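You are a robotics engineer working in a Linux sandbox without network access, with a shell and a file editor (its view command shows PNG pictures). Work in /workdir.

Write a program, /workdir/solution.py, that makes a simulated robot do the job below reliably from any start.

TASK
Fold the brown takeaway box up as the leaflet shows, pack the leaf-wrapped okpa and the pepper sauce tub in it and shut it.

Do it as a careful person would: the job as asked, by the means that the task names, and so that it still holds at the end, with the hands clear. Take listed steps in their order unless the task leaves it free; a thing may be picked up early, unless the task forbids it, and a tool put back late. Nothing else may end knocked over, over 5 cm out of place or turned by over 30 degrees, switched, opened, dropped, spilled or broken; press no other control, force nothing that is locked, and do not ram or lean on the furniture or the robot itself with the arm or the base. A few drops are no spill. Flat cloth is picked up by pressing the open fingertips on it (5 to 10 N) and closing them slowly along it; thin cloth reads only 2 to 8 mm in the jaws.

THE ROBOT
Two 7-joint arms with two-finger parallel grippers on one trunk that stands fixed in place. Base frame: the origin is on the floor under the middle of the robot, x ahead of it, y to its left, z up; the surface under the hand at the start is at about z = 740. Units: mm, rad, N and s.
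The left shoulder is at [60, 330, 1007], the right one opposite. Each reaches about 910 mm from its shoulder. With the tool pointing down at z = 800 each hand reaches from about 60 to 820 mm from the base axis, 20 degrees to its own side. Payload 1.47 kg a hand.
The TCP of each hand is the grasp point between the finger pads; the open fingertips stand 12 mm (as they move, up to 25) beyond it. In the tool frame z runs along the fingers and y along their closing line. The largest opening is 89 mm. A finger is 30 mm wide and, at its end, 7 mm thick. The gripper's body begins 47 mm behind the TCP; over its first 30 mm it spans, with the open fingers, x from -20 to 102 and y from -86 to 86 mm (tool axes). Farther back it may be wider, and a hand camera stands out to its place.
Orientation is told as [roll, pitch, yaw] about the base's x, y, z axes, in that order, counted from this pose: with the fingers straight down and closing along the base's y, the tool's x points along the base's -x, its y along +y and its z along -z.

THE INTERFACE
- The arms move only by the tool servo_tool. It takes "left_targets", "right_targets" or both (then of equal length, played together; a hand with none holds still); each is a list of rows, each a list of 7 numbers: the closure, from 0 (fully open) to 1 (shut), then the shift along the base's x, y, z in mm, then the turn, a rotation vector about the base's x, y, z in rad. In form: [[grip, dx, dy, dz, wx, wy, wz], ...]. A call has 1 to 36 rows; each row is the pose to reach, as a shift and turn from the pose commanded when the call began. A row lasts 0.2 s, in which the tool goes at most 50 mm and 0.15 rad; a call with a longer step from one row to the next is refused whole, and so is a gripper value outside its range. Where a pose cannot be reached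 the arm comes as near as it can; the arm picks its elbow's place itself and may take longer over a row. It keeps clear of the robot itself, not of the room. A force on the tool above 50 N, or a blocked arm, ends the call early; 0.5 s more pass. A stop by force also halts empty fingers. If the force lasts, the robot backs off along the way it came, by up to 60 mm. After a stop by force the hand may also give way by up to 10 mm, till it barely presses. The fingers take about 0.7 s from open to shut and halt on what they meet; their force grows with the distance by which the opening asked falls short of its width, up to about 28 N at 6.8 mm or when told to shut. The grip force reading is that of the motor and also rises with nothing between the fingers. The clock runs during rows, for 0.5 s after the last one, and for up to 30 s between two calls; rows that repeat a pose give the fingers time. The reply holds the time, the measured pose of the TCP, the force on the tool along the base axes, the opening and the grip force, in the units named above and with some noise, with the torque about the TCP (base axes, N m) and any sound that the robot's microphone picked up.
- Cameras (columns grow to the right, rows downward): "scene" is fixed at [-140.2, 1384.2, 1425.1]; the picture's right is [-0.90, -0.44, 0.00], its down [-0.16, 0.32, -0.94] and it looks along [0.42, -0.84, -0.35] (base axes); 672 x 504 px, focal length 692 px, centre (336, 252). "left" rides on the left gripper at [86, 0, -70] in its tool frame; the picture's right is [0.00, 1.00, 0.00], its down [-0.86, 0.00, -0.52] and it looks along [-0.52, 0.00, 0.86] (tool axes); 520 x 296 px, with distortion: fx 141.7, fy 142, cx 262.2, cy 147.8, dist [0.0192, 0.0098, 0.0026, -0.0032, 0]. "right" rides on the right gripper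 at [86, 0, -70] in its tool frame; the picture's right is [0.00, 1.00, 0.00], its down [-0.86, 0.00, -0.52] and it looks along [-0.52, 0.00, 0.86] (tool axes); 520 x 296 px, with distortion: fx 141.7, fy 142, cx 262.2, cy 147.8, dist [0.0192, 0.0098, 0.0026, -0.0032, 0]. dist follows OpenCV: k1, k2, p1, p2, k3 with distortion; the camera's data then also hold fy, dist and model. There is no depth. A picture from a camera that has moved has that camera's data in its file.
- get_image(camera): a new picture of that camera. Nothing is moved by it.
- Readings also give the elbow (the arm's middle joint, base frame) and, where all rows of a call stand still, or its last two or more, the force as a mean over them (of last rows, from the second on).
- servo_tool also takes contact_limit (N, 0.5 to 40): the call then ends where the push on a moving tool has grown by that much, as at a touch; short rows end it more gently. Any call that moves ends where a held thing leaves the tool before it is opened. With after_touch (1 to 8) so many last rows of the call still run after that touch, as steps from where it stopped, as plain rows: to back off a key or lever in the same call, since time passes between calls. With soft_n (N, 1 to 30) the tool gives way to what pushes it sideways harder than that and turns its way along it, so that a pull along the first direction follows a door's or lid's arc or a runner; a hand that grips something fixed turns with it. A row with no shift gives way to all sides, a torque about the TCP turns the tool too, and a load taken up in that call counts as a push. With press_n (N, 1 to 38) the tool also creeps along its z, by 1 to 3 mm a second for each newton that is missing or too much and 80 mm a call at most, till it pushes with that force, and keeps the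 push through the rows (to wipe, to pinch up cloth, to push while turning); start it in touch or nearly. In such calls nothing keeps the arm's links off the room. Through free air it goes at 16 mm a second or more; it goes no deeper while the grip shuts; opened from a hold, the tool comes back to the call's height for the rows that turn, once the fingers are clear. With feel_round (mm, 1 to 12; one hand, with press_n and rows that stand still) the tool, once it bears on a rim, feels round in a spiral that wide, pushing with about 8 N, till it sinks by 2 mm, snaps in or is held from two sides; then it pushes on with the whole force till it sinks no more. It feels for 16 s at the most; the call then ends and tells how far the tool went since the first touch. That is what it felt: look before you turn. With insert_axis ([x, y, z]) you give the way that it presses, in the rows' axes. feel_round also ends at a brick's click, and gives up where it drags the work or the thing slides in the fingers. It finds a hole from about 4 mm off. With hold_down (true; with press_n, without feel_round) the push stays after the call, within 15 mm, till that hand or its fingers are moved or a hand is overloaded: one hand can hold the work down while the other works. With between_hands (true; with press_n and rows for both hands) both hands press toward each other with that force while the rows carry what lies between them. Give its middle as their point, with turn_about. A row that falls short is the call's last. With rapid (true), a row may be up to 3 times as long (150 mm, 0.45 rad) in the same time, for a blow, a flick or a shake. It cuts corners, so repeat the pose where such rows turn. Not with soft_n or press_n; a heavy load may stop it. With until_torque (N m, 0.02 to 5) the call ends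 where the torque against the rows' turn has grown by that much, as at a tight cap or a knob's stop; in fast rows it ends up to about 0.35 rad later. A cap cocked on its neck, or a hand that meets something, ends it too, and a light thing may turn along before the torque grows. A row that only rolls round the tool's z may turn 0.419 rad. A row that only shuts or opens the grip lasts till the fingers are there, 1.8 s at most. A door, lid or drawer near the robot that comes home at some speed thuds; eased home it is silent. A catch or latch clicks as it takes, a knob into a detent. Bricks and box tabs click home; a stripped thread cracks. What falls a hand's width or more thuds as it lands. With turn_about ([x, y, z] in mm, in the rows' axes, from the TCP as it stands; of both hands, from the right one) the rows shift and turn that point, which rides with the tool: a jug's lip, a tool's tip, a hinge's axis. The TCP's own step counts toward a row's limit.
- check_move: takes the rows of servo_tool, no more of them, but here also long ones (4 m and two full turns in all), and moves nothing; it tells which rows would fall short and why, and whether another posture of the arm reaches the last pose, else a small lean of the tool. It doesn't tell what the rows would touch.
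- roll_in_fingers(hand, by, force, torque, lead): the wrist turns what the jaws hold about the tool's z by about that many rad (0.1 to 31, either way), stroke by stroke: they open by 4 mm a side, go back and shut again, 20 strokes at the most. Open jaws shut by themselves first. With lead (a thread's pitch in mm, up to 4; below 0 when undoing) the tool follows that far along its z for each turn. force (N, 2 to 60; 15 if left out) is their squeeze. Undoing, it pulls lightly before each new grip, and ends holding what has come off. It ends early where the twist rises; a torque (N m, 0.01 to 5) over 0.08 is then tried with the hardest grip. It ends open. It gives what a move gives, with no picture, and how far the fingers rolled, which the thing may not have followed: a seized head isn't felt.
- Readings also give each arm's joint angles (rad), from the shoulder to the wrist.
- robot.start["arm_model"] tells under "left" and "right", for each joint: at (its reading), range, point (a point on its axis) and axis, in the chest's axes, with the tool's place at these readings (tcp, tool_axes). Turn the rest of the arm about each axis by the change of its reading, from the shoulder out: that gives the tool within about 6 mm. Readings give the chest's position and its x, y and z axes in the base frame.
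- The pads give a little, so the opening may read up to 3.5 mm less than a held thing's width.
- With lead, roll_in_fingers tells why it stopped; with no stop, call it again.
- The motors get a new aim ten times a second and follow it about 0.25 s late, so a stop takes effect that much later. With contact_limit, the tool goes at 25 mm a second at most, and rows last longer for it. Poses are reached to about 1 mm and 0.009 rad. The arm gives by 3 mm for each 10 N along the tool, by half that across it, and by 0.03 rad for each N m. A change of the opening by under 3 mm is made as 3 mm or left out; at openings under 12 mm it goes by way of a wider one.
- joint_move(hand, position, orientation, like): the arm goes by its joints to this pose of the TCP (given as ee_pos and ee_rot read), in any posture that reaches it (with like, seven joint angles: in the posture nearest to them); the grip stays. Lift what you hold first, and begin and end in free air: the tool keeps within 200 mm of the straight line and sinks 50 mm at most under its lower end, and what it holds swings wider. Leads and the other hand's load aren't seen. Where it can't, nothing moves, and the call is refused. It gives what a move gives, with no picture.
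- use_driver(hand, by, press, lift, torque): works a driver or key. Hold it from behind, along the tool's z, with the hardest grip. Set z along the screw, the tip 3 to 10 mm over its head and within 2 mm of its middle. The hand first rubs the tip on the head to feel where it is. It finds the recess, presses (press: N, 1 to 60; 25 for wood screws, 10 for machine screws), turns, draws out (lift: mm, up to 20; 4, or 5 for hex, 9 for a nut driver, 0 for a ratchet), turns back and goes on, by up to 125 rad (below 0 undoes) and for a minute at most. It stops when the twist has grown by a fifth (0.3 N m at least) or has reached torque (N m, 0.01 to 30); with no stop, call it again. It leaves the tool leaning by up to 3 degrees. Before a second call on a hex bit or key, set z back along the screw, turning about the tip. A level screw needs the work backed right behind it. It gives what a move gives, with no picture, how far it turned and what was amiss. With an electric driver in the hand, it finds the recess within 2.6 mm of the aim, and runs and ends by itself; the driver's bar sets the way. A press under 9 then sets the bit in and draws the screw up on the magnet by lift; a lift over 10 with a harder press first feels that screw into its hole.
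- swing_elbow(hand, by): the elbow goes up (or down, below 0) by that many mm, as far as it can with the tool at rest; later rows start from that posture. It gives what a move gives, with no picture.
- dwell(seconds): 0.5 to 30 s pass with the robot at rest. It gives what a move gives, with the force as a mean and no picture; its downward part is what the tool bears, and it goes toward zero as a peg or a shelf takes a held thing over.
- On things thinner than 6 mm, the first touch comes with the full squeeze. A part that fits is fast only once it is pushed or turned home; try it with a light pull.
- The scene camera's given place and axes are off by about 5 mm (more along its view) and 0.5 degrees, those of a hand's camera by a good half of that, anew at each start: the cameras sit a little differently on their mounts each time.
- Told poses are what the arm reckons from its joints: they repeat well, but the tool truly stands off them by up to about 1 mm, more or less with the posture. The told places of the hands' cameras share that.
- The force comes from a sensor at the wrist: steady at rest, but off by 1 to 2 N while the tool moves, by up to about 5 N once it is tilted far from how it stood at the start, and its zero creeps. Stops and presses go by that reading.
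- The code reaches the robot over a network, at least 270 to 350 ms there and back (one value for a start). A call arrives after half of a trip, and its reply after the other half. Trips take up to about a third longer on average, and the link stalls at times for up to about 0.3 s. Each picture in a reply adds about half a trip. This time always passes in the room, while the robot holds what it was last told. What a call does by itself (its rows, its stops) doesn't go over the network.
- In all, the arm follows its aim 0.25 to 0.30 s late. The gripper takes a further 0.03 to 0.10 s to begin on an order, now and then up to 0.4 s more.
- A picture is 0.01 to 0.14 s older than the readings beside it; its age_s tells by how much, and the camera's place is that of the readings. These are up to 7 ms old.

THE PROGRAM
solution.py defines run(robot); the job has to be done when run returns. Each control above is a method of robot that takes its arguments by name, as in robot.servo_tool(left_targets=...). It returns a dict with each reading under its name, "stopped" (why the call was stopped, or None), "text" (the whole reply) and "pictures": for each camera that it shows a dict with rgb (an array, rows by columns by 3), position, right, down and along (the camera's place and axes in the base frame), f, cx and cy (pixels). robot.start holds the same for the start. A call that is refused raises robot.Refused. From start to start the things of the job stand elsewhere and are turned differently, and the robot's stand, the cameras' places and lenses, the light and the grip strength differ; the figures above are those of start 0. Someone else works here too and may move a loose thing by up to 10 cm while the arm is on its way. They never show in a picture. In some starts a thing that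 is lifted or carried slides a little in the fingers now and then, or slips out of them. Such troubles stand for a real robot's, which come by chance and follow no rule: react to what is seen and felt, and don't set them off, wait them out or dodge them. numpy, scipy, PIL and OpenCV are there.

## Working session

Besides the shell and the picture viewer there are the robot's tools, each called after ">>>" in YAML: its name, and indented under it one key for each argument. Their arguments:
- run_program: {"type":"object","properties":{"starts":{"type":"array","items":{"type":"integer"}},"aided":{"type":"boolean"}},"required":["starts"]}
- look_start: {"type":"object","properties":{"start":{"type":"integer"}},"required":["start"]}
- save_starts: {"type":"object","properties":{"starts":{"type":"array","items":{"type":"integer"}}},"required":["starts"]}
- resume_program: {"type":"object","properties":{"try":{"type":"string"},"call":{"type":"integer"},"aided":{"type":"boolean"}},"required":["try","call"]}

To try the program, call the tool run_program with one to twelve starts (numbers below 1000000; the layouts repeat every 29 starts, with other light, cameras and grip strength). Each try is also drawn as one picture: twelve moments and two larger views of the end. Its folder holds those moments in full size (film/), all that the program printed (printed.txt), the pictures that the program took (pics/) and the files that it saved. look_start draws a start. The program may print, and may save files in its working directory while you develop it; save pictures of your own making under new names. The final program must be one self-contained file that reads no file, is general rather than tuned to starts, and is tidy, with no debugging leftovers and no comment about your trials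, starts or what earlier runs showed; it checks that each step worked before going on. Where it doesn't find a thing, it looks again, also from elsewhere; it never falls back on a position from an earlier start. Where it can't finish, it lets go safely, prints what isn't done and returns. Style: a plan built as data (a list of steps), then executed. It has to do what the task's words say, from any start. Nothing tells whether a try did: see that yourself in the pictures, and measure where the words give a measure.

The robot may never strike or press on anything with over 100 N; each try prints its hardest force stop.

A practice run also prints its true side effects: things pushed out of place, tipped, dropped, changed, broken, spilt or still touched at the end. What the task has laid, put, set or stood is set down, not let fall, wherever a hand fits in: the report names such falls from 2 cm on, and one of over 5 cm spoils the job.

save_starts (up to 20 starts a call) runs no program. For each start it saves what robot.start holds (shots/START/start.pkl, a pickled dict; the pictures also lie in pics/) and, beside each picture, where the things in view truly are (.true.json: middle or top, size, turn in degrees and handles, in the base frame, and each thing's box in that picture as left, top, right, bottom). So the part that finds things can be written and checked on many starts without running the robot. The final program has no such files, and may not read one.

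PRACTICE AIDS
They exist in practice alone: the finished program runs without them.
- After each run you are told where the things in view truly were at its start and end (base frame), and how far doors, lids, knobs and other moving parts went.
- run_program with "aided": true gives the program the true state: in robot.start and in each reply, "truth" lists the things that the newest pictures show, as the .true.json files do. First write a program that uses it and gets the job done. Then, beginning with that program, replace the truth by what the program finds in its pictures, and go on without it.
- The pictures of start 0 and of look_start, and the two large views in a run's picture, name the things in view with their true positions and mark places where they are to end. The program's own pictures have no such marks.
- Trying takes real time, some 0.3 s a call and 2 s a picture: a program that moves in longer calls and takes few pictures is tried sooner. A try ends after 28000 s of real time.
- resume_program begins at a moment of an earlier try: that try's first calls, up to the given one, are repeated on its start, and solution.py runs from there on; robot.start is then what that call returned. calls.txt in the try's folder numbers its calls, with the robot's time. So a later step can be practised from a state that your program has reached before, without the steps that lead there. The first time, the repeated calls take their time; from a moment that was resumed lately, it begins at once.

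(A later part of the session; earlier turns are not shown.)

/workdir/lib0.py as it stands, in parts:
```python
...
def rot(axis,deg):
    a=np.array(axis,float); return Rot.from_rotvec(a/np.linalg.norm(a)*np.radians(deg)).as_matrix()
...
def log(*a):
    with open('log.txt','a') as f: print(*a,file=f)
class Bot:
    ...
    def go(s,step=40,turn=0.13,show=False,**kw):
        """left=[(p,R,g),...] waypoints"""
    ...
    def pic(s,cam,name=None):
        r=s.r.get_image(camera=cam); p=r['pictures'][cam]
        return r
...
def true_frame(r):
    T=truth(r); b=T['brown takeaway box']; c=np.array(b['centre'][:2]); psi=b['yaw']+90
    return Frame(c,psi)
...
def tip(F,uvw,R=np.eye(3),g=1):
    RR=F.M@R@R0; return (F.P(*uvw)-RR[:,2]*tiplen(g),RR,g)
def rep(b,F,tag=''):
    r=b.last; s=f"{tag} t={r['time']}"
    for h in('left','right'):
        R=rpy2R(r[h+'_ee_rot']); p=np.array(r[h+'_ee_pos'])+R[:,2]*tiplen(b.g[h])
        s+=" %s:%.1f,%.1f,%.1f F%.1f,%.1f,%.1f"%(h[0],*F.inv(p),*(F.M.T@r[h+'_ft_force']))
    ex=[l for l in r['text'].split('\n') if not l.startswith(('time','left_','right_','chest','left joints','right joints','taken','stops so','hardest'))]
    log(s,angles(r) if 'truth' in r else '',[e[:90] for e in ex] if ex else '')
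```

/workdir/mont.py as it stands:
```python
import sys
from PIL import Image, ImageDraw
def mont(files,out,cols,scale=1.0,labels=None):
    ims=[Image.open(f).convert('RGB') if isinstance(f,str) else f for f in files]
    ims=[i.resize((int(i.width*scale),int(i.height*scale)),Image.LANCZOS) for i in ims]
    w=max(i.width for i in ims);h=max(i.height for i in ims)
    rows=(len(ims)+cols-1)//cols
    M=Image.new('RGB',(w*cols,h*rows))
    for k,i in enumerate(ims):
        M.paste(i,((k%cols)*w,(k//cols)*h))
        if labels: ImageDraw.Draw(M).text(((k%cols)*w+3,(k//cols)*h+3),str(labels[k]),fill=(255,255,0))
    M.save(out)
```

```bash
cd /workdir; cat > L <<'E'
#!/bin/bash
d=$(ls -d /workdir/runs/*/ | tail -1); echo $d; cat $d/log.txt
E
chmod +x L; ./L
```

```text
/workdir/runs/006_start21/
above t=5.5 l:-0.3,155.1,10.0 F-0.0,-0.1,0.0 r:0.3,-60.0,11.6 F0.8,-0.8,-0.3  box=535,137,741,-77,t0 
hold t=7.1 l:-0.3,155.0,10.1 F0.0,0.1,0.0 r:0.3,-59.9,4.4 F0.3,-1.2,4.2  box=535,137,741,-77,t0 
back face
 down t=11.1 l:0.1,152.9,0.1 F0.0,-0.4,0.2 r:0.3,-59.9,4.4 F0.6,-1.1,4.2  box=535,137,741,-77,t0 
 in t=12.7 l:-0.2,150.0,0.3 F0.1,0.2,0.1 r:0.3,-59.9,4.4 F0.4,-1.2,4.2  box=535,137,741,-77,t0 
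 in t=14.2 l:-0.2,150.0,0.2 F0.3,0.2,0.1 r:0.3,-59.9,4.4 F0.5,-1.0,4.2  box=535,137,741,-77,t0 
 in t=15.6 l:0.4,148.8,0.4 F0.0,0.1,0.2 r:0.3,-59.9,4.4 F0.6,-1.1,4.4  box=535,137,741,-77,t0 
 in t=17.1 l:0.4,148.8,0.4 F0.2,0.1,0.3 r:0.3,-59.9,4.4 F0.6,-1.2,4.2  box=535,137,741,-77,t0 
 in t=18.5 l:-0.1,147.6,0.6 F0.1,0.6,0.7 r:0.3,-59.9,4.4 F0.6,-1.2,4.2  box=535,137,741,-77,t0 
 in t=20.0 l:-0.2,147.5,0.6 F0.4,0.5,1.0 r:0.3,-59.9,4.4 F0.5,-0.9,4.3  box=535,137,741,-77,t0 
 in t=21.4 l:0.2,146.9,1.6 F-0.8,1.5,2.8 r:0.3,-59.9,4.4 F0.7,-0.9,4.2  box=535,137,741,-77,t0 
 in t=22.9 l:0.2,146.8,1.6 F-0.8,1.3,2.5 r:0.3,-59.9,4.4 F0.5,-1.1,4.1  box=535,137,741,-77,t0 
 up t=24.9 l:0.1,145.9,2.7 F-0.4,-0.2,0.7 r:0.3,-59.9,4.4 F0.7,-0.8,4.1  box=535,137,741,-77,t0 
 up t=26.7 l:-0.2,145.9,4.1 F0.1,0.1,0.3 r:0.3,-59.9,4.4 F0.7,-1.1,4.2  box=535,137,741,-77,t0 
 up t=28.8 l:0.2,145.0,7.4 F0.3,-0.1,0.0 r:0.3,-59.9,4.4 F0.5,-1.0,4.1  box=535,137,741,-77,t0 
 up t=31.2 l:0.1,144.6,13.0 F0.2,-0.1,-0.1 r:0.3,-59.9,4.4 F0.5,-0.9,4.1  box=535,137,741,-77,t0 
 off t=32.3 l:0.2,153.5,12.1 F0.1,-0.2,0.4 r:0.3,-59.9,4.4 F0.2,-1.3,4.3  box=535,137,741,-77,t0 
side face
 down t=38.2 l:-0.2,158.9,-0.3 F-2.6,0.7,6.5 r:0.2,-59.8,4.4 F0.6,-0.6,3.7  box=535,137,741,-77,t0 
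 in t=39.9 l:0.5,157.7,-0.1 F-2.2,4.6,6.9 r:0.2,-59.8,4.4 F0.7,-0.9,3.6  box=535,137,741,-77,t0 
 up t=41.7 l:0.6,157.6,-0.1 F-0.5,3.1,2.8 r:0.2,-59.8,4.4 F0.5,-1.1,3.8  box=535,137,741,-77,t0 
 up t=43.6 l:0.1,156.9,0.7 F0.3,2.5,-0.3 r:0.3,-60.1,4.4 F0.1,-1.6,3.8  box=535,137,741,-77,t0 
 up t=45.6 l:0.3,156.4,3.0 F-0.0,2.5,-0.8 r:0.4,-60.6,4.3 F-0.2,-2.0,4.3 LS=3 box=535,137,742,-76,t0 
 up t=48.1 l:0.1,155.8,8.1 F0.5,3.6,-1.1 r:0.6,-61.0,4.6 F-0.2,-2.6,5.1 LS=4 RS=1 box=535,136,743,-76,t1 
 off t=49.2 l:0.4,163.7,9.1 F0.1,0.1,0.1 r:0.6,-61.0,4.1 F-0.5,-3.0,5.0 LS=1 RS=1 box=535,136,741,-76,t0 
back face tilted
 down t=55.7 l:0.1,150.3,1.9 F-1.0,0.7,8.3 r:0.6,-60.9,4.2 F0.5,-1.8,4.1 LS=1 RS=1 box=535,136,741,-76,t0 
 in t=57.3 l:0.3,149.9,1.8 F-2.6,4.2,8.9 r:0.6,-60.9,4.2 F0.7,-1.9,4.2 LS=1 RS=1 box=535,136,741,-76,t0 
 up t=59.2 l:0.7,149.6,1.8 F-0.4,2.3,5.2 r:0.6,-60.9,4.2 F0.4,-2.1,4.2 LS=1 RS=1 box=535,136,741,-76,t0 
 up t=61.0 l:-0.1,147.8,1.8 F-0.2,-0.1,0.5 r:0.6,-60.8,4.2 F0.3,-1.9,4.3 LS=1 RS=1 box=535,136,741,-76,t0 
 up t=63.1 l:0.1,147.6,5.5 F0.1,-0.2,-0.1 r:0.6,-60.8,4.2 F0.4,-2.1,4.4 LS=1 RS=1 box=535,136,741,-76,t0 
 up t=65.5 l:0.4,146.8,10.1 F0.3,-0.2,0.1 r:0.6,-60.8,4.2 F0.2,-2.0,4.4 LS=1 RS=1 box=535,136,741,-76,t0 
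 off t=66.5 l:-0.1,156.2,10.4 F0.1,-0.2,0.3 r:0.6,-60.8,4.2 F0.3,-1.8,4.4 LS=1 RS=1 box=535,136,741,-76,t0 
```

```bash
cd /workdir; cat > e.py <<'E'
def run(robot):
    b=Bot(robot); F=true_frame(robot.start)
    RH=rot(X,25); R=rot(Z,-90)
    b.go(right=tip(F,(0,-20,120),RH),left=tip(F,(0,165,120),R))
    b.go(right=tip(F,(0,-20,12),RH),left=tip(F,(0,161,10),R)); rep(b,F,'above')
    b.go(right=[tip(F,(0,-20,0),RH)]*3); rep(b,F,'hold')
    b.go(left=[tip(F,(0,161,0.8),R)]*3); rep(b,F,'down')
    b.go(left=[tip(F,(0,155.2,0.8),R)]*2,step=1.5); rep(b,F,'in')
    r=48.7; last=0
    for a in (5,10,20,30,45,60):
        b.go(left=[tip(F,(0,91.5+15+r*np.cos(t),0.8+r*np.sin(t)*0.9),R) for t in np.radians(np.arange(last+2.5,a+0.1,2.5))]); rep(b,F,f'a{a}'); last=a
    b.pic('scene'); b.pic('left')
    b.go(left=[tip(F,(0,165,38),R)]*3); rep(b,F,'off')
    b.go(left=[tip(F,(0,165,25),R)]*3); rep(b,F,'off')
    for v in (115,105,95,85,75):
        b.go(left=[tip(F,(0,v,30),R)]*3,step=5); rep(b,F,f'v{v}')
        b.go(left=[tip(F,(0,v+35,30),R)]*3,step=10); rep(b,F,f'  off')
    b.pic('scene'); b.pic('left')
    for i in range(3):
        b.last=robot.dwell(seconds=10); rep(b,F,'dwell')
E
cat lib0.py e.py > solution.py
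```

```text
(no output)
```

>>> run_program:
  starts: [21]
  aided: true

```text
start 21: the program ran to its end; ended at 83 s after 30 calls; force stops 0; side effects: none; picture: runs/007_start21/film.png
truly, at the start (base frame, mm): brown takeaway box middle [535.0, 137.0, 741.0], turned -77.0 degrees; leaf-wrapped okpa middle [437.0, -225.0, 765.0], turned -131.0 degrees; brown takeaway box inside top [536.0, 137.0, 743.0], turned -77.0 degrees; pepper sauce tub middle [375.0, -165.0, 764.0], turned -134.0 degrees; serving board middle [407.0, -196.0, 744.0], turned -134.0 degrees; brown takeaway box inner wall middle [381.0, 100.0, 741.0], turned to -0.0 degrees (shut 90.0, open 0.0); box leaflet middle [679.0, -345.0, 873.0], turned -93.0 degrees; brown takeaway box wall top middle [408.0, 107.0, 741.0], turned to -0.0 degrees (shut 90.0, open 0.0); brown takeaway box front wall middle [436.0, 113.0, 741.0], turned to -0.0 degrees (shut 90.0, open 0.0); brown takeaway box left front ear middle [408.0, 227.0, 741.0], turned to -0.0 degrees (shut 90.0, open 0.0); brown takeaway box right front ear middle [462.0, 0.0, 741.0], turned to -0.0 degrees (shut 90.0, open 0.0); brown takeaway box left side middle [508.0, 251.0, 741.0], turned to 0.0 degrees (shut 90.0, open 0.0); brown takeaway box right side middle [562.0, 24.0, 741.0], turned to 0.0 degrees (shut 90.0, open 0.0); brown takeaway box back wall middle [634.0, 161.0, 741.0], turned to -0.0 degrees (shut 90.0, open 0.0); brown takeaway box left back ear middle [606.0, 274.0, 741.0], turned to 0.0 degrees (shut 90.0, open 0.0); brown takeaway box right back ear middle [660.0, 47.0, 741.0], turned to 0.0 degrees (shut 90.0, open 0.0)
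truly, at the end (base frame, mm): brown takeaway box middle [535.0, 137.0, 741.0], turned -77.0 degrees; leaf-wrapped okpa middle [437.0, -225.0, 765.0], turned -131.0 degrees; brown takeaway box inside top [536.0, 137.0, 743.0], turned -77.0 degrees; pepper sauce tub middle [375.0, -165.0, 764.0], turned -134.0 degrees; brown takeaway box right side middle [562.0, 24.0, 741.0], turned to 0.0 degrees (shut 90.0, open 0.0); brown takeaway box right front ear middle [462.0, 0.0, 741.0], turned to -0.0 degrees (shut 90.0, open 0.0); brown takeaway box front wall middle [436.0, 113.0, 741.0], turned to -0.0 degrees (shut 90.0, open 0.0); brown takeaway box wall top middle [408.0, 107.0, 741.0], turned to -0.0 degrees (shut 90.0, open 0.0); brown takeaway box right back ear middle [660.0, 47.0, 741.0], turned to 0.0 degrees (shut 90.0, open 0.0); brown takeaway box back wall middle [634.0, 161.0, 741.0], turned to -0.0 degrees (shut 90.0, open 0.0); brown takeaway box left side middle [508.0, 251.0, 741.0], turned to 0.0 degrees (shut 90.0, open 0.0); brown takeaway box inner wall middle [381.0, 100.0, 741.0], turned to -0.0 degrees (shut 90.0, open 0.0); brown takeaway box left front ear middle [408.0, 227.0, 741.0], turned to -0.0 degrees (shut 90.0, open 0.0); brown takeaway box left back ear middle [606.0, 274.0, 741.0], turned to 0.0 degrees (shut 90.0, open 0.0); brown takeaway box right lid wing middle [755.0, 80.0, 741.0], turned to 0.0 degrees (shut 90.0, open 0.0); brown takeaway box lid middle [728.0, 183.0, 741.0], turned to 0.0 degrees (shut 90.0, open 0.0)
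truly, parts that move: brown takeaway box inner wall turns from 90 (shut) to 0 (open) degrees: -0 at the start, -0 to -0 on the way, -0 at the end; brown takeaway box wall top turns from 90 (shut) to 0 (open) degrees: -0 at the start, -0 to -0 on the way, -0 at the end; brown takeaway box front wall turns from 90 (shut) to 0 (open) degrees: -0 at the start, -0 to -0 on the way, -0 at the end; brown takeaway box left front ear turns from 90 (shut) to 0 (open) degrees: -0 at the start, -0 to -0 on the way, -0 at the end; brown takeaway box right front ear turns from 90 (shut) to 0 (open) degrees: -0 at the start, -0 to -0 on the way, -0 at the end; brown takeaway box left side turns from 90 (shut) to 0 (open) degrees: 0 at the start, 0 to 0 on the way, 0 at the end; brown takeaway box right side turns from 90 (shut) to 0 (open) degrees: 0 at the start, 0 to 0 on the way, 0 at the end; brown takeaway box back wall turns from 90 (shut) to 0 (open) degrees: -0 at the start, -0 to -0 on the way, -0 at the end
```

```bash
cd /workdir; ./L
```

```text
/workdir/runs/007_start21/
above t=3.8 l:-35.8,140.6,148.7 F-0.1,0.0,0.1 r:-24.9,-72.0,114.7 F0.8,-0.5,-0.5  box=535,137,741,-77,t0 ['left hand out of reach, approached as far as the arm can: row 1 (row 1: joint 2, 7 at its ']
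hold t=5.3 l:-35.8,140.8,148.7 F-0.1,0.0,0.1 r:-25.7,-71.7,103.1 F0.6,-0.6,-0.2  box=535,137,741,-77,t0 
down t=6.9 l:-36.3,140.2,139.3 F0.3,0.0,0.4 r:-25.6,-71.7,103.3 F0.4,-0.5,-0.5  box=535,137,741,-77,t0 
in t=8.8 l:-35.1,134.5,139.4 F-0.1,-0.1,0.2 r:-25.6,-71.7,103.3 F0.6,-0.6,-0.4  box=535,137,741,-77,t0 
a5 t=10.1 l:-35.2,134.5,143.0 F-0.1,0.1,0.2 r:-25.6,-71.8,103.2 F0.6,-0.8,-0.5  box=535,137,741,-77,t0 
a10 t=11.3 l:-35.8,133.7,146.2 F-0.1,-0.2,0.3 r:-25.5,-71.8,103.2 F0.5,-0.4,-0.5  box=535,137,741,-77,t0 
a20 t=13.1 l:-35.3,131.5,154.1 F0.2,-0.1,0.1 r:-25.5,-71.7,103.2 F0.5,-0.4,-0.4  box=535,137,741,-77,t0 
a30 t=14.7 l:-35.0,128.5,161.2 F0.2,0.1,0.2 r:-25.4,-71.8,103.2 F0.6,-0.2,-0.5  box=535,137,741,-77,t0 
a45 t=16.8 l:-35.8,120.3,170.3 F0.1,0.2,-0.1 r:-25.4,-71.8,103.2 F0.6,-0.5,-0.8  box=535,137,741,-77,t0 
a60 t=18.8 l:-35.4,110.9,176.9 F-0.1,0.0,0.1 r:-25.4,-71.8,103.2 F0.5,-0.5,-0.6  box=535,137,741,-77,t0 
off t=21.4 l:-35.4,145.2,176.0 F0.1,0.1,0.3 r:-25.4,-72.0,103.2 F0.8,-0.3,-0.6  box=535,137,741,-77,t0 
off t=22.9 l:-35.8,144.5,163.5 F0.1,-0.2,-0.1 r:-25.4,-72.3,103.2 F0.6,-0.6,-0.6  box=535,137,741,-77,t0 
v115 t=26.4 l:-34.9,94.6,168.3 F0.1,0.1,0.2 r:-25.4,-72.3,103.2 F0.9,-0.6,-0.5  box=535,137,741,-77,t0 
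  off t=28.5 l:-36.0,129.1,168.3 F-0.1,-0.2,0.0 r:-25.4,-72.2,103.2 F0.4,-0.4,-0.6  box=535,137,741,-77,t0 
v105 t=31.8 l:-35.4,84.7,168.7 F0.3,0.0,-0.2 r:-25.4,-72.2,103.2 F0.4,-0.3,-0.5  box=535,137,741,-77,t0 
  off t=33.9 l:-35.7,119.6,168.1 F0.2,0.1,0.2 r:-25.3,-72.3,103.2 F0.5,-0.6,-0.5  box=535,137,741,-77,t0 
v95 t=37.1 l:-35.7,75.0,168.3 F0.1,0.2,0.3 r:-25.4,-72.2,103.2 F0.3,-0.4,-0.3  box=535,137,741,-77,t0 
  off t=39.2 l:-35.7,109.7,168.5 F0.1,-0.2,0.4 r:-25.3,-72.3,103.2 F0.4,-0.4,-0.5  box=535,137,741,-77,t0 
v85 t=42.3 l:-36.0,65.1,168.1 F0.1,0.1,0.4 r:-25.4,-72.2,103.2 F0.5,-0.4,-0.5  box=535,137,741,-77,t0 
  off t=44.3 l:-35.8,99.8,167.9 F0.3,-0.1,0.4 r:-25.4,-72.2,103.2 F0.5,-0.4,-0.6  box=535,137,741,-77,t0 
v75 t=47.4 l:-35.8,54.9,168.5 F0.1,0.1,0.2 r:-25.3,-72.3,103.2 F0.6,-0.4,-0.7  box=535,137,741,-77,t0 
  off t=49.4 l:-36.0,89.6,168.4 F0.1,-0.2,0.0 r:-25.4,-72.2,103.2 F0.5,-0.3,-0.6  box=535,137,741,-77,t0 
dwell t=61.2 l:-36.0,89.6,168.4 F0.0,-0.3,0.0 r:-25.4,-72.2,103.2 F0.2,-0.4,-0.7  box=535,137,741,-77,t0 
dwell t=72.1 l:-36.0,89.6,168.4 F0.1,-0.2,0.0 r:-25.4,-72.2,103.2 F0.4,-0.4,-0.7  box=535,137,741,-77,t0 
dwell t=82.9 l:-36.0,89.6,168.4 F0.1,-0.2,0.2 r:-25.3,-72.2,103.2 F0.4,-0.5,-0.7  box=535,137,741,-77,t0 
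```

```bash
cd /workdir; cat > lib0.py <<'E'
import numpy as np, json, pickle
from scipy.spatial.transform import Rotation as Rot
from PIL import Image
R0=np.diag([-1.,1.,-1.]); X,Y,Z=np.eye(3); HANDS=('left','right')
def rpy2R(r): return Rot.from_euler('xyz',r).as_matrix()@R0
def rot(axis,deg):
    a=np.array(axis,float); return Rot.from_rotvec(a/np.linalg.norm(a)*np.radians(deg)).as_matrix()
def log(*a):
    with open('log.txt','a') as f: print(*a,file=f)
_A=np.linspace(0,0.9,91); _GAP=2*(35+35.465*np.cos(_A)-42.039*np.sin(_A)-26)
def tiplen(gap):
    a=np.interp(-gap,-_GAP,_A); return 35.465*np.sin(a)+42.039*np.cos(a)-29.9
# pose vector: tip x,y,z, yaw, lean x, lean y (deg, way the top leans), gap
def axes(q): return Rot.from_rotvec(np.radians([-q[5],q[4],0])).as_matrix()@rot(Z,q[3])@R0
def tcp(q): return q[:3]-axes(q)[:,2]*tiplen(q[6])
def measured(r,h,near):
    R=rpy2R(r[h+'_ee_rot']); up=-R[:,2]; t=np.arccos(np.clip(up[2],-1,1)); lean=np.degrees(t)*up[:2]/max(np.linalg.norm(up[:2]),1e-9)
    M=Rot.from_rotvec(np.radians([lean[1],-lean[0],0])).as_matrix()@R@R0; yaw=np.degrees(np.arctan2(M[1,0],M[0,0]))
    yaw=near+(yaw-near+180)%360-180; gap=r[h+'_finger_gap']
    return np.array([*(np.array(r[h+'_ee_pos'])-up*tiplen(gap)),yaw,*lean,gap])
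class Bot:
    def __init__(s,robot):
        s.r=robot; s.last=robot.start; s.q={}
        for h in HANDS:
            j=s.last[h+'_joint angles']; sg=1 if h=='left' else -1
            s.q[h]=measured(s.last,h,sg*np.degrees(j[6]+2.3))
            if s.q[h][6]<1.5: s.q[h][6]=0
    def now(s,h): return measured(s.last,h,s.q[h][3])
    def go(s,step=40,turn=8,wait=0,**kw):
        way={h:np.atleast_2d(kw.pop(h)) for h in HANDS if h in kw}
        n=max(len(w) for w in way.values()); rows={h:[] for h in way}; cur={h:s.q[h] for h in way}
        for i in range(n):
            nx={h:w[min(i,len(w)-1)] for h,w in way.items()}
            m=1
            for h in way:
                d=nx[h]-cur[h]; m=max(m,np.linalg.norm(d[:3])/step,np.hypot(d[3],np.linalg.norm(d[4:6]))/min(turn,7.5))
            m=int(np.ceil(m))
            for h in way: rows[h]+=[cur[h]+(nx[h]-cur[h])*k/m for k in range(1,m+1)]
            cur=nx
        for h in way: rows[h]+=[rows[h][-1]]*wait
        N=len(next(iter(rows.values())))
        for a in range(0,N,36):
            args={h+'_targets':[[float(np.clip(1-q[6]/89,0,1)),*map(float,tcp(q)-tcp(s.q[h])),*map(float,Rot.from_matrix(axes(q)@axes(s.q[h]).T).as_rotvec())] for q in rows[h][a:a+36]] for h in way}
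            s.last=s.r.servo_tool(**args,**kw); before=dict(s.q)
            for h in way: s.q[h]=rows[h][a:a+36][-1]
            st=s.last['stopped']
            if st and "row's line" in st:
                k=int(st.split('row ')[1].split()[0])
                for h in way:
                    path=[before[h]]+rows[h][a:a+36]; m=s.now(h)[:3]; best=None
                    for j in range(max(0,k-4),k):
                        A,B=path[j],path[j+1]; d=(B-A)[:3]; t=np.clip((m-A[:3])@d/max(d@d,1e-9),0,1); q=A+t*(B-A)
                        if best is None or np.linalg.norm(q[:3]-m)<=best[0]: best=(np.linalg.norm(q[:3]-m),q)
                    s.q[h]=best[1]
                break
            if st or 'press_n' in kw:
                if st: log('stopped:',st)
                for h in way: s.q[h]=np.r_[s.now(h)[:6],s.q[h][6]]
                break
            if 'out of reach' in s.last['text']:
                log(s.last['text']); raise SystemExit
        return s.last
    def pic(s,*cams):
        for c in cams: r=s.r.get_image(camera=c)
        return r
def truth(r): return {t['name'].replace('brown takeaway box ',''):t for t in r['truth']}
def angles(r):
    T=truth(r); s=' '.join(f"{''.join(w[0] for w in n.split()).upper()}={t['now']:.0f}" for n,t in sorted(T.items()) if abs(t.get('now',0))>1.6)
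    b=T.get('brown takeaway box')
    return s+(" box=%d,%d,%d,%d,t%d"%(*b['centre'],b['yaw'],b['tilt']) if b else '')
class Frame:
    def __init__(s,o,psi): s.o=np.array([o[0],o[1],740.]); s.M=rot(Z,psi); s.psi=psi
    def P(s,u,v,w): return s.o+s.M@np.array([u,v,w])
    def inv(s,p): return s.M.T@(np.array(p)-s.o)
    def __call__(s,u,v,w,yaw=0,lean=(0,0),gap=0): return np.array([*s.P(u,v,w),yaw+s.psi,*(s.M[:2,:2]@lean),gap])
def true_frame(r):
    T=truth(r); b=T['brown takeaway box']; return Frame(b['centre'],b['yaw']+90)
def rep(b,F,tag=''):
    r=b.last; s=f"{tag}"
    for h in HANDS:
        s+=" %s:%.1f,%.1f,%.1f F%.1f,%.1f,%.1f"%(h[0],*F.inv(b.now(h)[:3]),*(F.M.T@r[h+'_ft_force']))
    ex=[l for l in r['text'].split('\n') if not l.startswith(('time','left_','right_','chest','left joints','right joints','taken','stops so','hardest'))]
    log(s,angles(r) if 'truth' in r else '',[e[:120] for e in ex] if ex else '')
E
cat > e.py <<'E'
def run(robot):
    b=Bot(robot); F=true_frame(robot.start); H=dict(lean=(0,-25)); K=dict(yaw=270)
    b.go(left=F(0,200,220,**K))
    b.go(right=F(0,-20,120,**H),left=F(0,165,120,**K))
    b.go(right=F(0,-20,12,**H),left=F(0,161,10,**K)); rep(b,F,'above')
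    b.go(right=F(0,-20,0,**H),wait=2); rep(b,F,'hold')
    b.go(left=F(0,161,0.8,**K),wait=2); rep(b,F,'down')
    b.go(left=F(0,155.2,0.8,**K),wait=1,step=1.5); rep(b,F,'in')
    r=48.7; last=0
    for a in (5,10,20,30,45,60):
        b.go(left=[F(0,91.5+15+r*np.cos(t),0.8+r*np.sin(t)*0.9,**K) for t in np.radians(np.arange(last+2.5,a+0.1,2.5))]); rep(b,F,f'a{a}'); last=a
    b.pic('scene','left')
    b.go(left=F(0,165,38,**K),wait=2); rep(b,F,'off')
    b.go(left=F(0,165,25,**K)); rep(b,F,'off')
    for v in (115,105,95,85,75):
        b.go(left=F(0,v,30,**K),wait=2,step=5); rep(b,F,f'v{v}')
        b.go(left=F(0,v+35,30,**K),wait=2,step=10); rep(b,F,f'  off')
    b.pic('scene','left')
    for i in range(2):
        b.last=robot.dwell(seconds=10); rep(b,F,'dwell')
E
cat lib0.py e.py > solution.py
```

```text
(no output)
```

>>> run_program:
  starts: [21]
  aided: true

```text
start 21: the program ran to its end; ended at 82 s after 31 calls; force stops 0; side effects: order box is still touched; picture: runs/008_start21/film.png
truly, at the start (base frame, mm): brown takeaway box middle [535.0, 137.0, 741.0], turned -77.0 degrees; leaf-wrapped okpa middle [437.0, -225.0, 765.0], turned -131.0 degrees; brown takeaway box inside top [536.0, 137.0, 743.0], turned -77.0 degrees; pepper sauce tub middle [375.0, -165.0, 764.0], turned -134.0 degrees; serving board middle [407.0, -196.0, 744.0], turned -134.0 degrees; brown takeaway box inner wall middle [381.0, 100.0, 741.0], turned to -0.0 degrees (shut 90.0, open 0.0); box leaflet middle [679.0, -345.0, 873.0], turned -93.0 degrees; brown takeaway box wall top middle [408.0, 107.0, 741.0], turned to -0.0 degrees (shut 90.0, open 0.0); brown takeaway box front wall middle [436.0, 113.0, 741.0], turned to -0.0 degrees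 (shut 90.0, open 0.0); brown takeaway box left front ear middle [408.0, 227.0, 741.0], turned to -0.0 degrees (shut 90.0, open 0.0); brown takeaway box right front ear middle [462.0, 0.0, 741.0], turned to -0.0 degrees (shut 90.0, open 0.0); brown takeaway box left side middle [508.0, 251.0, 741.0], turned to 0.0 degrees (shut 90.0, open 0.0); brown takeaway box right side middle [562.0, 24.0, 741.0], turned to 0.0 degrees (shut 90.0, open 0.0); brown takeaway box back wall middle [634.0, 161.0, 741.0], turned to -0.0 degrees (shut 90.0, open 0.0); brown takeaway box left back ear middle [606.0, 274.0, 741.0], turned to 0.0 degrees (shut 90.0, open 0.0); brown takeaway box right back ear middle [660.0, 47.0, 741.0], turned to 0.0 degrees (shut 90.0, open 0.0)
truly, at the end (base frame, mm): brown takeaway box middle [536.0, 138.0, 741.0], turned -77.0 degrees; leaf-wrapped okpa middle [437.0, -225.0, 765.0], turned -131.0 degrees; brown takeaway box inside top [537.0, 138.0, 743.0], turned -77.0 degrees; pepper sauce tub middle [375.0, -165.0, 764.0], turned -134.0 degrees; brown takeaway box left side middle [509.0, 251.0, 742.0], turned to 1.2 degrees (shut 90.0, open 0.0); brown takeaway box right side middle [563.0, 24.0, 742.0], turned to 0.0 degrees (shut 90.0, open 0.0); brown takeaway box front wall middle [437.0, 114.0, 741.0], turned to -0.0 degrees (shut 90.0, open 0.0); brown takeaway box back wall middle [635.0, 161.0, 741.0], turned to 0.0 degrees (shut 90.0, open 0.0); brown takeaway box left back ear middle [607.0, 275.0, 742.0], turned to 0.0 degrees (shut 90.0, open 0.0); brown takeaway box left front ear middle [409.0, 228.0, 742.0], turned to -0.0 degrees (shut 90.0, open 0.0); brown takeaway box wall top middle [409.0, 108.0, 742.0], turned to -0.0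 degrees (shut 90.0, open 0.0); brown takeaway box right back ear middle [661.0, 48.0, 742.0], turned to 0.0 degrees (shut 90.0, open 0.0); brown takeaway box right front ear middle [463.0, 1.0, 742.0], turned to -0.0 degrees (shut 90.0, open 0.0); brown takeaway box inner wall middle [382.0, 101.0, 742.0], turned to -0.0 degrees (shut 90.0, open 0.0); brown takeaway box lid middle [729.0, 184.0, 741.0], turned to -0.0 degrees (shut 90.0, open 0.0); brown takeaway box left lid wing middle [707.0, 288.0, 742.0], turned to 0.0 degrees (shut 90.0, open 0.0)
truly, parts that move: brown takeaway box inner wall turns from 90 (shut) to 0 (open) degrees: -0 at the start, -0 to -0 on the way, -0 at the end; brown takeaway box wall top turns from 90 (shut) to 0 (open) degrees: -0 at the start, -0 to -0 on the way, -0 at the end; brown takeaway box front wall turns from 90 (shut) to 0 (open) degrees: -0 at the start, -0 to -0 on the way, -0 at the end; brown takeaway box left front ear turns from 90 (shut) to 0 (open) degrees: -0 at the start, -0 to -0 on the way, -0 at the end; brown takeaway box right front ear turns from 90 (shut) to 0 (open) degrees: -0 at the start, -0 to -0 on the way, -0 at the end; brown takeaway box left side turns from 90 (shut) to 0 (open) degrees: 0 at the start, 0 to 2.1 on the way, 1.2 at the end; brown takeaway box right side turns from 90 (shut) to 0 (open) degrees: 0 at the start, 0 to 0 on the way, 0 at the end; brown takeaway box back wall turns from 90 (shut) to 0 (open) degrees: -0 at the start, -0 to -0 on the way, 0 at the end
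```

```bash
cd /workdir; ./L
```

```text
/workdir/runs/008_start21/
above l:-0.1,162.0,10.1 F0.3,0.0,0.2 r:-0.8,-19.8,11.6 F0.8,-0.6,-0.6  box=535,137,741,-77,t0 
hold l:-0.2,161.8,10.5 F0.1,-0.0,0.2 r:0.7,-19.6,4.0 F-0.5,-1.8,6.3  box=536,138,741,-77,t0 
down l:0.1,161.3,0.4 F0.0,0.1,0.1 r:0.7,-19.6,4.0 F-0.6,-1.9,6.4  box=536,138,741,-77,t0 
in l:0.1,156.9,0.6 F-0.5,2.9,0.8 r:0.8,-19.7,4.0 F-0.6,-2.0,6.3  box=536,138,741,-77,t0 
a5 l:-0.7,156.7,4.1 F-0.2,3.6,0.1 r:0.8,-19.7,4.0 F-0.6,-2.1,6.5 LS=2 box=536,138,741,-77,t0 
a10 l:0.4,154.3,8.4 F0.0,0.0,0.1 r:0.8,-19.6,4.0 F-0.5,-1.7,6.4  box=536,138,741,-77,t0 
a20 l:-0.2,151.8,15.6 F0.2,0.1,0.1 r:0.8,-19.6,4.0 F-0.6,-1.9,6.3  box=536,138,741,-77,t0 
a30 l:0.2,148.4,22.5 F0.0,0.1,0.1 r:0.9,-19.7,4.0 F-0.6,-1.6,6.4  box=536,138,741,-77,t0 
a45 l:0.1,140.7,32.0 F0.2,0.1,-0.2 r:0.9,-19.7,4.0 F-0.4,-1.6,6.4  box=536,138,741,-77,t0 
a60 l:0.2,130.3,38.9 F0.1,-0.0,0.3 r:0.9,-19.7,4.0 F-0.3,-1.7,6.4  box=536,138,741,-77,t0 
off l:-0.2,165.0,38.2 F0.1,-0.1,0.2 r:0.9,-19.6,4.0 F-0.7,-2.0,6.5  box=536,138,741,-77,t0 
off l:-0.2,165.5,24.8 F0.1,-0.1,0.2 r:0.9,-19.6,4.0 F-0.4,-1.8,6.4  box=536,138,741,-77,t0 
v115 l:0.0,115.2,29.8 F0.1,0.3,0.1 r:0.9,-19.6,4.0 F-0.3,-1.5,6.2  box=536,138,741,-77,t0 
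  off l:-0.5,150.3,30.5 F0.1,-0.2,0.1 r:0.9,-19.6,4.0 F-0.4,-1.7,6.2  box=536,138,741,-77,t0 
v105 l:-0.1,105.3,30.1 F0.2,-0.0,0.3 r:1.0,-19.6,4.0 F-0.3,-1.3,6.3  box=536,138,741,-77,t0 
  off l:-0.2,140.7,30.2 F0.4,-0.2,0.2 r:1.0,-19.6,4.0 F-0.3,-1.5,6.1  box=536,138,741,-77,t0 
v95 l:-0.1,95.5,30.3 F0.3,0.0,0.3 r:1.0,-19.5,4.0 F-0.3,-1.4,6.2  box=536,138,741,-77,t0 
  off l:-0.2,130.0,30.0 F0.2,-0.0,0.0 r:1.0,-19.5,4.0 F-0.2,-1.2,6.0  box=536,138,741,-77,t0 
v85 l:-0.0,85.5,29.9 F-0.0,-0.1,0.2 r:1.0,-19.5,4.0 F-0.0,-1.4,6.1  box=536,138,741,-77,t0 
  off l:-0.1,120.6,30.4 F0.1,-0.4,0.3 r:1.0,-19.5,4.0 F-0.1,-1.3,6.0  box=536,138,741,-77,t0 
v75 l:-0.3,75.8,30.6 F0.1,-0.2,0.1 r:1.0,-19.5,4.0 F-0.1,-1.2,5.9  box=536,138,741,-77,t0 
  off l:-0.2,110.7,29.7 F-0.1,-0.3,0.1 r:1.0,-19.5,4.0 F0.1,-1.4,6.0  box=536,138,741,-77,t0 
dwell l:-0.2,110.6,29.7 F0.2,-0.4,0.2 r:1.1,-19.4,4.0 F0.1,-1.2,5.9  box=536,138,741,-77,t0 
dwell l:-0.2,110.6,29.7 F0.0,-0.4,0.4 r:1.1,-19.4,4.0 F0.1,-1.2,6.0  box=536,138,741,-77,t0 
```

```bash
cd /workdir; cat > e.py <<'E'
def run(robot):
    b=Bot(robot); F=Frame((430,380),0)
    def probe(lean,gap=0):
        K=dict(lean=lean,gap=gap); t=np.radians(np.hypot(*lean)); ex=(gap/2+7)*np.sin(t) if lean[1] else 15*np.sin(t)
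        b.go(left=F(0,0,ex+25,**K),wait=3); b.go(left=F(0,0,ex+3,**K),wait=1); f0=b.last['left_ft_force'][2]
        w=ex+3
        while b.last['left_ft_force'][2]-f0<3 and w>ex-12:
            w-=2; b.go(left=F(0,0,w,**K),wait=1)
        m=b.now('left'); log(lean,gap,'lean',m[4:6].round(1),'gap',m[6],'tip w %.2f'%(m[2]-740),'box-model %.2f'%ex,'F %.1f'%(b.last['left_ft_force'][2]-f0),'cmd %.1f'%w)
        b.go(left=F(0,0,ex+40,**K))
    b.go(left=F(0,0,150))
    for a in (0,10,20,30,45,55): probe((0,a))
    for a in (10,20,30,45): probe((a,0))
    for a in (0,5,10,20,30,45): probe((0,a),89)
    b.go(left=F(0,0,150))
    G=Frame((450,130),0)
    b.go(left=G(0,0,100,gap=0),right=G(0,-170,170,yaw=-270+360*0,lean=(0,0),gap=89)*[1,1,1,0,1,1,1])
    b.go(right=G(0,-170,170,yaw=-270,gap=89))
    b.go(left=G(0,0,100,lean=(0,60),gap=0,yaw=0))
    b.go(right=G(0,-60,60,yaw=-270,lean=(0,-45),gap=89))
    b.pic('right','scene')
    b.go(left=G(0,0,100,lean=(0,60),gap=0,yaw=90))
    b.pic('right','scene')
E
cat lib0.py e.py > solution.py
```

```text
(no output)
```

>>> run_program:
  starts: [21]

```text
start 21: the program ran to its end; ended at 154 s after 104 calls; force stops 0; side effects: none; picture: runs/009_start21/film.png
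truly, at the start (base frame, mm): brown takeaway box middle [535.0, 137.0, 741.0], turned -77.0 degrees; leaf-wrapped okpa middle [437.0, -225.0, 765.0], turned -131.0 degrees; brown takeaway box inside top [536.0, 137.0, 743.0], turned -77.0 degrees; pepper sauce tub middle [375.0, -165.0, 764.0], turned -134.0 degrees; serving board middle [407.0, -196.0, 744.0], turned -134.0 degrees; brown takeaway box inner wall middle [381.0, 100.0, 741.0], turned to -0.0 degrees (shut 90.0, open 0.0); box leaflet middle [679.0, -345.0, 873.0], turned -93.0 degrees; brown takeaway box wall top middle [408.0, 107.0, 741.0], turned to -0.0 degrees (shut 90.0, open 0.0); brown takeaway box front wall middle [436.0, 113.0, 741.0], turned to -0.0 degrees (shut 90.0, open 0.0); brown takeaway box left front ear middle [408.0, 227.0, 741.0], turned to -0.0 degrees (shut 90.0, open 0.0); brown takeaway box right front ear middle [462.0, 0.0, 741.0], turned to -0.0 degrees (shut 90.0, open 0.0); brown takeaway box left side middle [508.0, 251.0, 741.0], turned to 0.0 degrees (shut 90.0, open 0.0); brown takeaway box right side middle [562.0, 24.0, 741.0], turned to 0.0 degrees (shut 90.0, open 0.0); brown takeaway box back wall middle [634.0, 161.0, 741.0], turned to -0.0 degrees (shut 90.0, open 0.0); brown takeaway box left back ear middle [606.0, 274.0, 741.0], turned to 0.0 degrees (shut 90.0, open 0.0); brown takeaway box right back ear middle [660.0, 47.0, 741.0], turned to 0.0 degrees (shut 90.0, open 0.0)
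truly, at the end (base frame, mm): brown takeaway box middle [535.0, 137.0, 741.0], turned -77.0 degrees; leaf-wrapped okpa middle [437.0, -225.0, 765.0], turned -131.0 degrees; brown takeaway box inside top [536.0, 137.0, 743.0], turned -77.0 degrees; pepper sauce tub middle [375.0, -165.0, 764.0], turned -134.0 degrees; brown takeaway box front wall middle [436.0, 113.0, 741.0], turned to -0.0 degrees (shut 90.0, open 0.0); brown takeaway box wall top middle [408.0, 107.0, 741.0], turned to -0.0 degrees (shut 90.0, open 0.0); brown takeaway box right front ear middle [462.0, 0.0, 741.0], turned to -0.0 degrees (shut 90.0, open 0.0); brown takeaway box inner wall middle [381.0, 100.0, 741.0], turned to -0.0 degrees (shut 90.0, open 0.0); brown takeaway box right side middle [562.0, 24.0, 741.0], turned to 0.0 degrees (shut 90.0, open 0.0); brown takeaway box left front ear middle [408.0, 227.0, 741.0], turned to -0.0 degrees (shut 90.0, open 0.0); brown takeaway box left side middle [508.0, 251.0, 741.0], turned to 0.0 degrees (shut 90.0, open 0.0); brown takeaway box back wall middle [634.0, 161.0, 741.0], turned to -0.0 degrees (shut 90.0, open 0.0); brown takeaway box right back ear middle [660.0, 47.0, 741.0], turned to 0.0 degrees (shut 90.0, open 0.0); brown takeaway box left back ear middle [606.0, 274.0, 741.0], turned to 0.0 degrees (shut 90.0, open 0.0); serving board middle [407.0, -196.0, 744.0], turned -134.0 degrees; brown takeaway box lid middle [728.0, 183.0, 741.0], turned to 0.0 degrees (shut 90.0, open 0.0)
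truly, parts that move: brown takeaway box inner wall turns from 90 (shut) to 0 (open) degrees: -0 at the start, -0 to -0 on the way, -0 at the end; brown takeaway box wall top turns from 90 (shut) to 0 (open) degrees: -0 at the start, -0 to -0 on the way, -0 at the end; brown takeaway box front wall turns from 90 (shut) to 0 (open) degrees: -0 at the start, -0 to -0 on the way, -0 at the end; brown takeaway box left front ear turns from 90 (shut) to 0 (open) degrees: -0 at the start, -0 to -0 on the way, -0 at the end; brown takeaway box right front ear turns from 90 (shut) to 0 (open) degrees: -0 at the start, -0 to -0 on the way, -0 at the end; brown takeaway box left side turns from 90 (shut) to 0 (open) degrees: 0 at the start, 0 to 0 on the way, 0 at the end; brown takeaway box right side turns from 90 (shut) to 0 (open) degrees: 0 at the start, 0 to 0 on the way, 0 at the end; brown takeaway box back wall turns from 90 (shut) to 0 (open) degrees: -0 at the start, -0 to -0 on the way, -0 at the end
```

```bash
cd /workdir; ./L
```

```text
/workdir/runs/009_start21/
(0, 0) 0 lean [0.1 0. ] gap 0.0 tip w -0.16 box-model 0.00 F 4.1 cmd -1.0
(0, 10) 0 lean [-0.   9.9] gap 0.0 tip w 0.80 box-model 1.22 F 5.9 cmd -1.8
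(0, 20) 0 lean [ 0.  19.9] gap 0.0 tip w 1.30 box-model 2.39 F 5.5 cmd -0.6
(0, 30) 0 lean [-0.  29.9] gap 0.0 tip w 2.29 box-model 3.50 F 3.5 cmd 0.5
(0, 45) 0 lean [-0. 45.] gap 0.0 tip w 3.67 box-model 4.95 F 5.2 cmd 1.9
(0, 55) 0 lean [-0.  55.1] gap 0.0 tip w 6.07 box-model 5.73 F 6.6 cmd 2.7
(10, 0) 0 lean [ 9.9 -0. ] gap 0.0 tip w 2.70 box-model 2.60 F 7.4 cmd -0.4
(20, 0) 0 lean [20.1 -0.1] gap 0.0 tip w 5.13 box-model 5.13 F 3.2 cmd 4.1
(30, 0) 0 lean [29.9 -0.1] gap 0.0 tip w 7.39 box-model 7.50 F 3.2 cmd 6.5
(45, 0) 0 lean [45. -0.] gap 0.0 tip w 10.49 box-model 10.61 F 3.1 cmd 9.6
(0, 0) 89 lean [ 0.1 -0.1] gap 89.2 tip w 0.26 box-model 0.00 F 3.0 cmd -1.0
(0, 5) 89 lean [-0.1  4.3] gap 89.2 tip w 3.40 box-model 4.49 F 5.7 cmd 1.5
(0, 10) 89 lean [0.  9.7] gap 89.2 tip w 7.33 box-model 8.94 F 5.0 cmd 5.9
(0, 20) 89 lean [-0.  19.8] gap 89.2 tip w 15.88 box-model 17.61 F 3.5 cmd 14.6
(0, 30) 89 lean [-0.2 29.8] gap 90.0 tip w 21.57 box-model 25.75 F 3.1 cmd 20.7
(0, 45) 89 lean [-0.1 44.5] gap 89.6 tip w 32.34 box-model 36.42 F 3.5 cmd 31.4
```

```bash
cd /workdir; ls runs/009_start21/pics/*.png; python3 -c "
from mont import mont
from PIL import Image
import glob
f=sorted(glob.glob('runs/009_start21/pics/*right.png'))[1:]
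mont([Image.open(x).rotate(180) for x in f],'v/a.png',2,1.9)
"
```

```text
runs/009_start21/pics/000_left.png
runs/009_start21/pics/000_right.png
runs/009_start21/pics/000_scene.png
runs/009_start21/pics/124_right.png
runs/009_start21/pics/125_scene.png
runs/009_start21/pics/127_right.png
runs/009_start21/pics/128_scene.png
```

View /workdir/v/a.png

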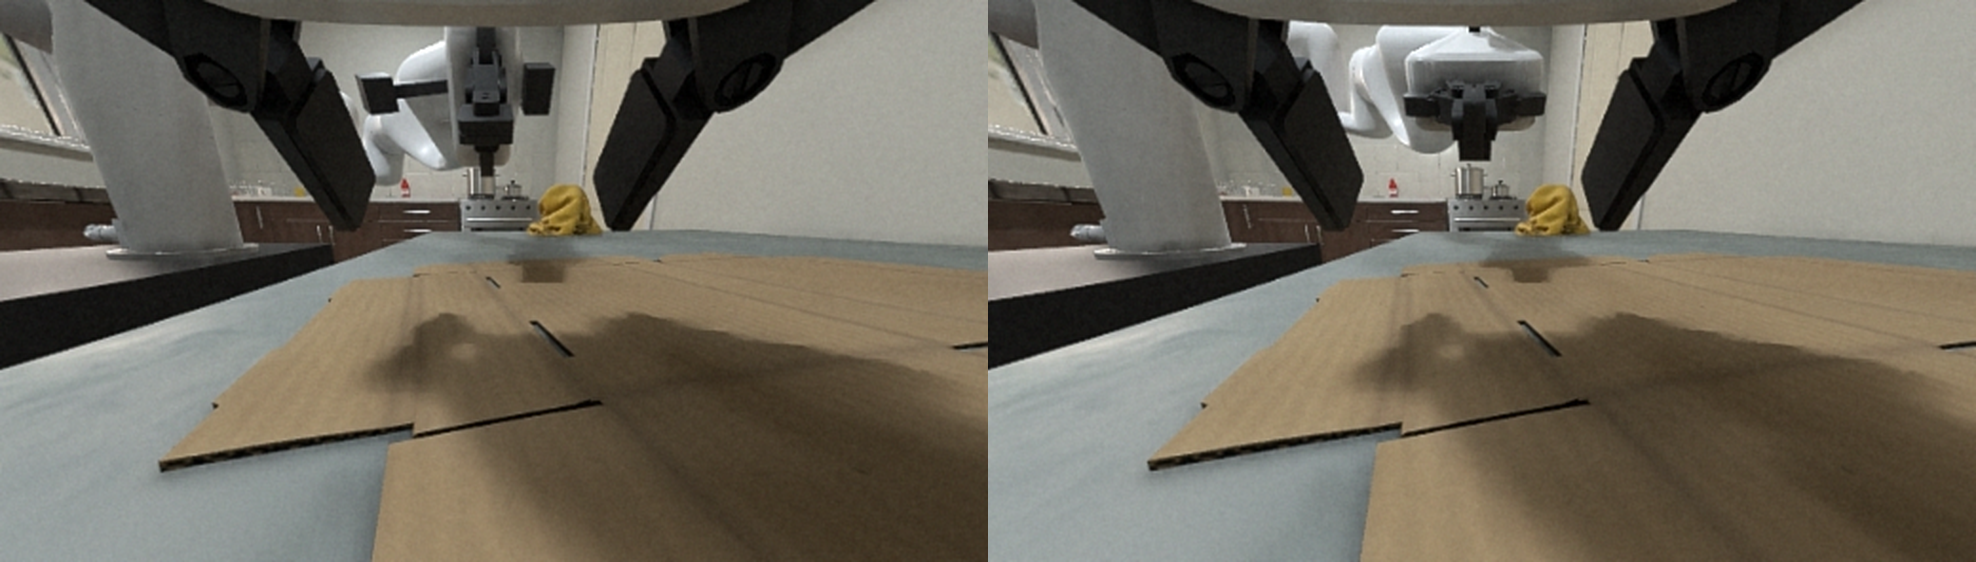

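```bash
cd /workdir; cat > e.py <<'E'
def run(robot):
    b=Bot(robot); F=true_frame(robot.start); H=dict(lean=(0,-20))
    b.go(left=F(0,200,220))
    b.go(right=F(0,-10,120,**H),left=F(0,165,120))
    b.go(right=F(0,-10,12,**H)); b.go(right=F(0,-10,-6,**H),wait=2,step=4); rep(b,F,'hold')
    def trial(name,K,dv,dw,push):
        log(name); F=true_frame(b.last)
        P=lambda v,w: F(0,v+dv,w+dw,**K)
        b.go(left=P(146,60)); b.go(left=P(146,5)); b.go(left=P(146,0),wait=2); rep(b,F,' down')
        v=142
        for k in range(6):
            b.go(left=P(v,0),wait=1,step=1.5); rep(b,F,' in')
            if (F.M.T@b.last['left_ft_force'])[1]>push: break
            v-=1
        for h in (2,4,6,9,13,18):
            b.go(left=P(v-50+np.sqrt(2500-h*h),h),wait=1,step=1); rep(b,F,' up')
        b.go(left=P(v+8,18),wait=2); rep(b,F,' off')
        b.go(left=[P(v+8,60),P(125,60),P(125,3),P(125,3),P(125,60)]); rep(b,F,' flat')
    trial('pad 5',dict(gap=89,lean=(0,5)),-44.3,3.9,5)
    trial('pad 12',dict(gap=89,lean=(0,12)),-43.5,9.2,5)
    b.go(left=F(0,200,150,yaw=270))
    trial('side',dict(yaw=270),15,0,5)
E
cat lib0.py e.py > solution.py
```

```text
(no output)
```

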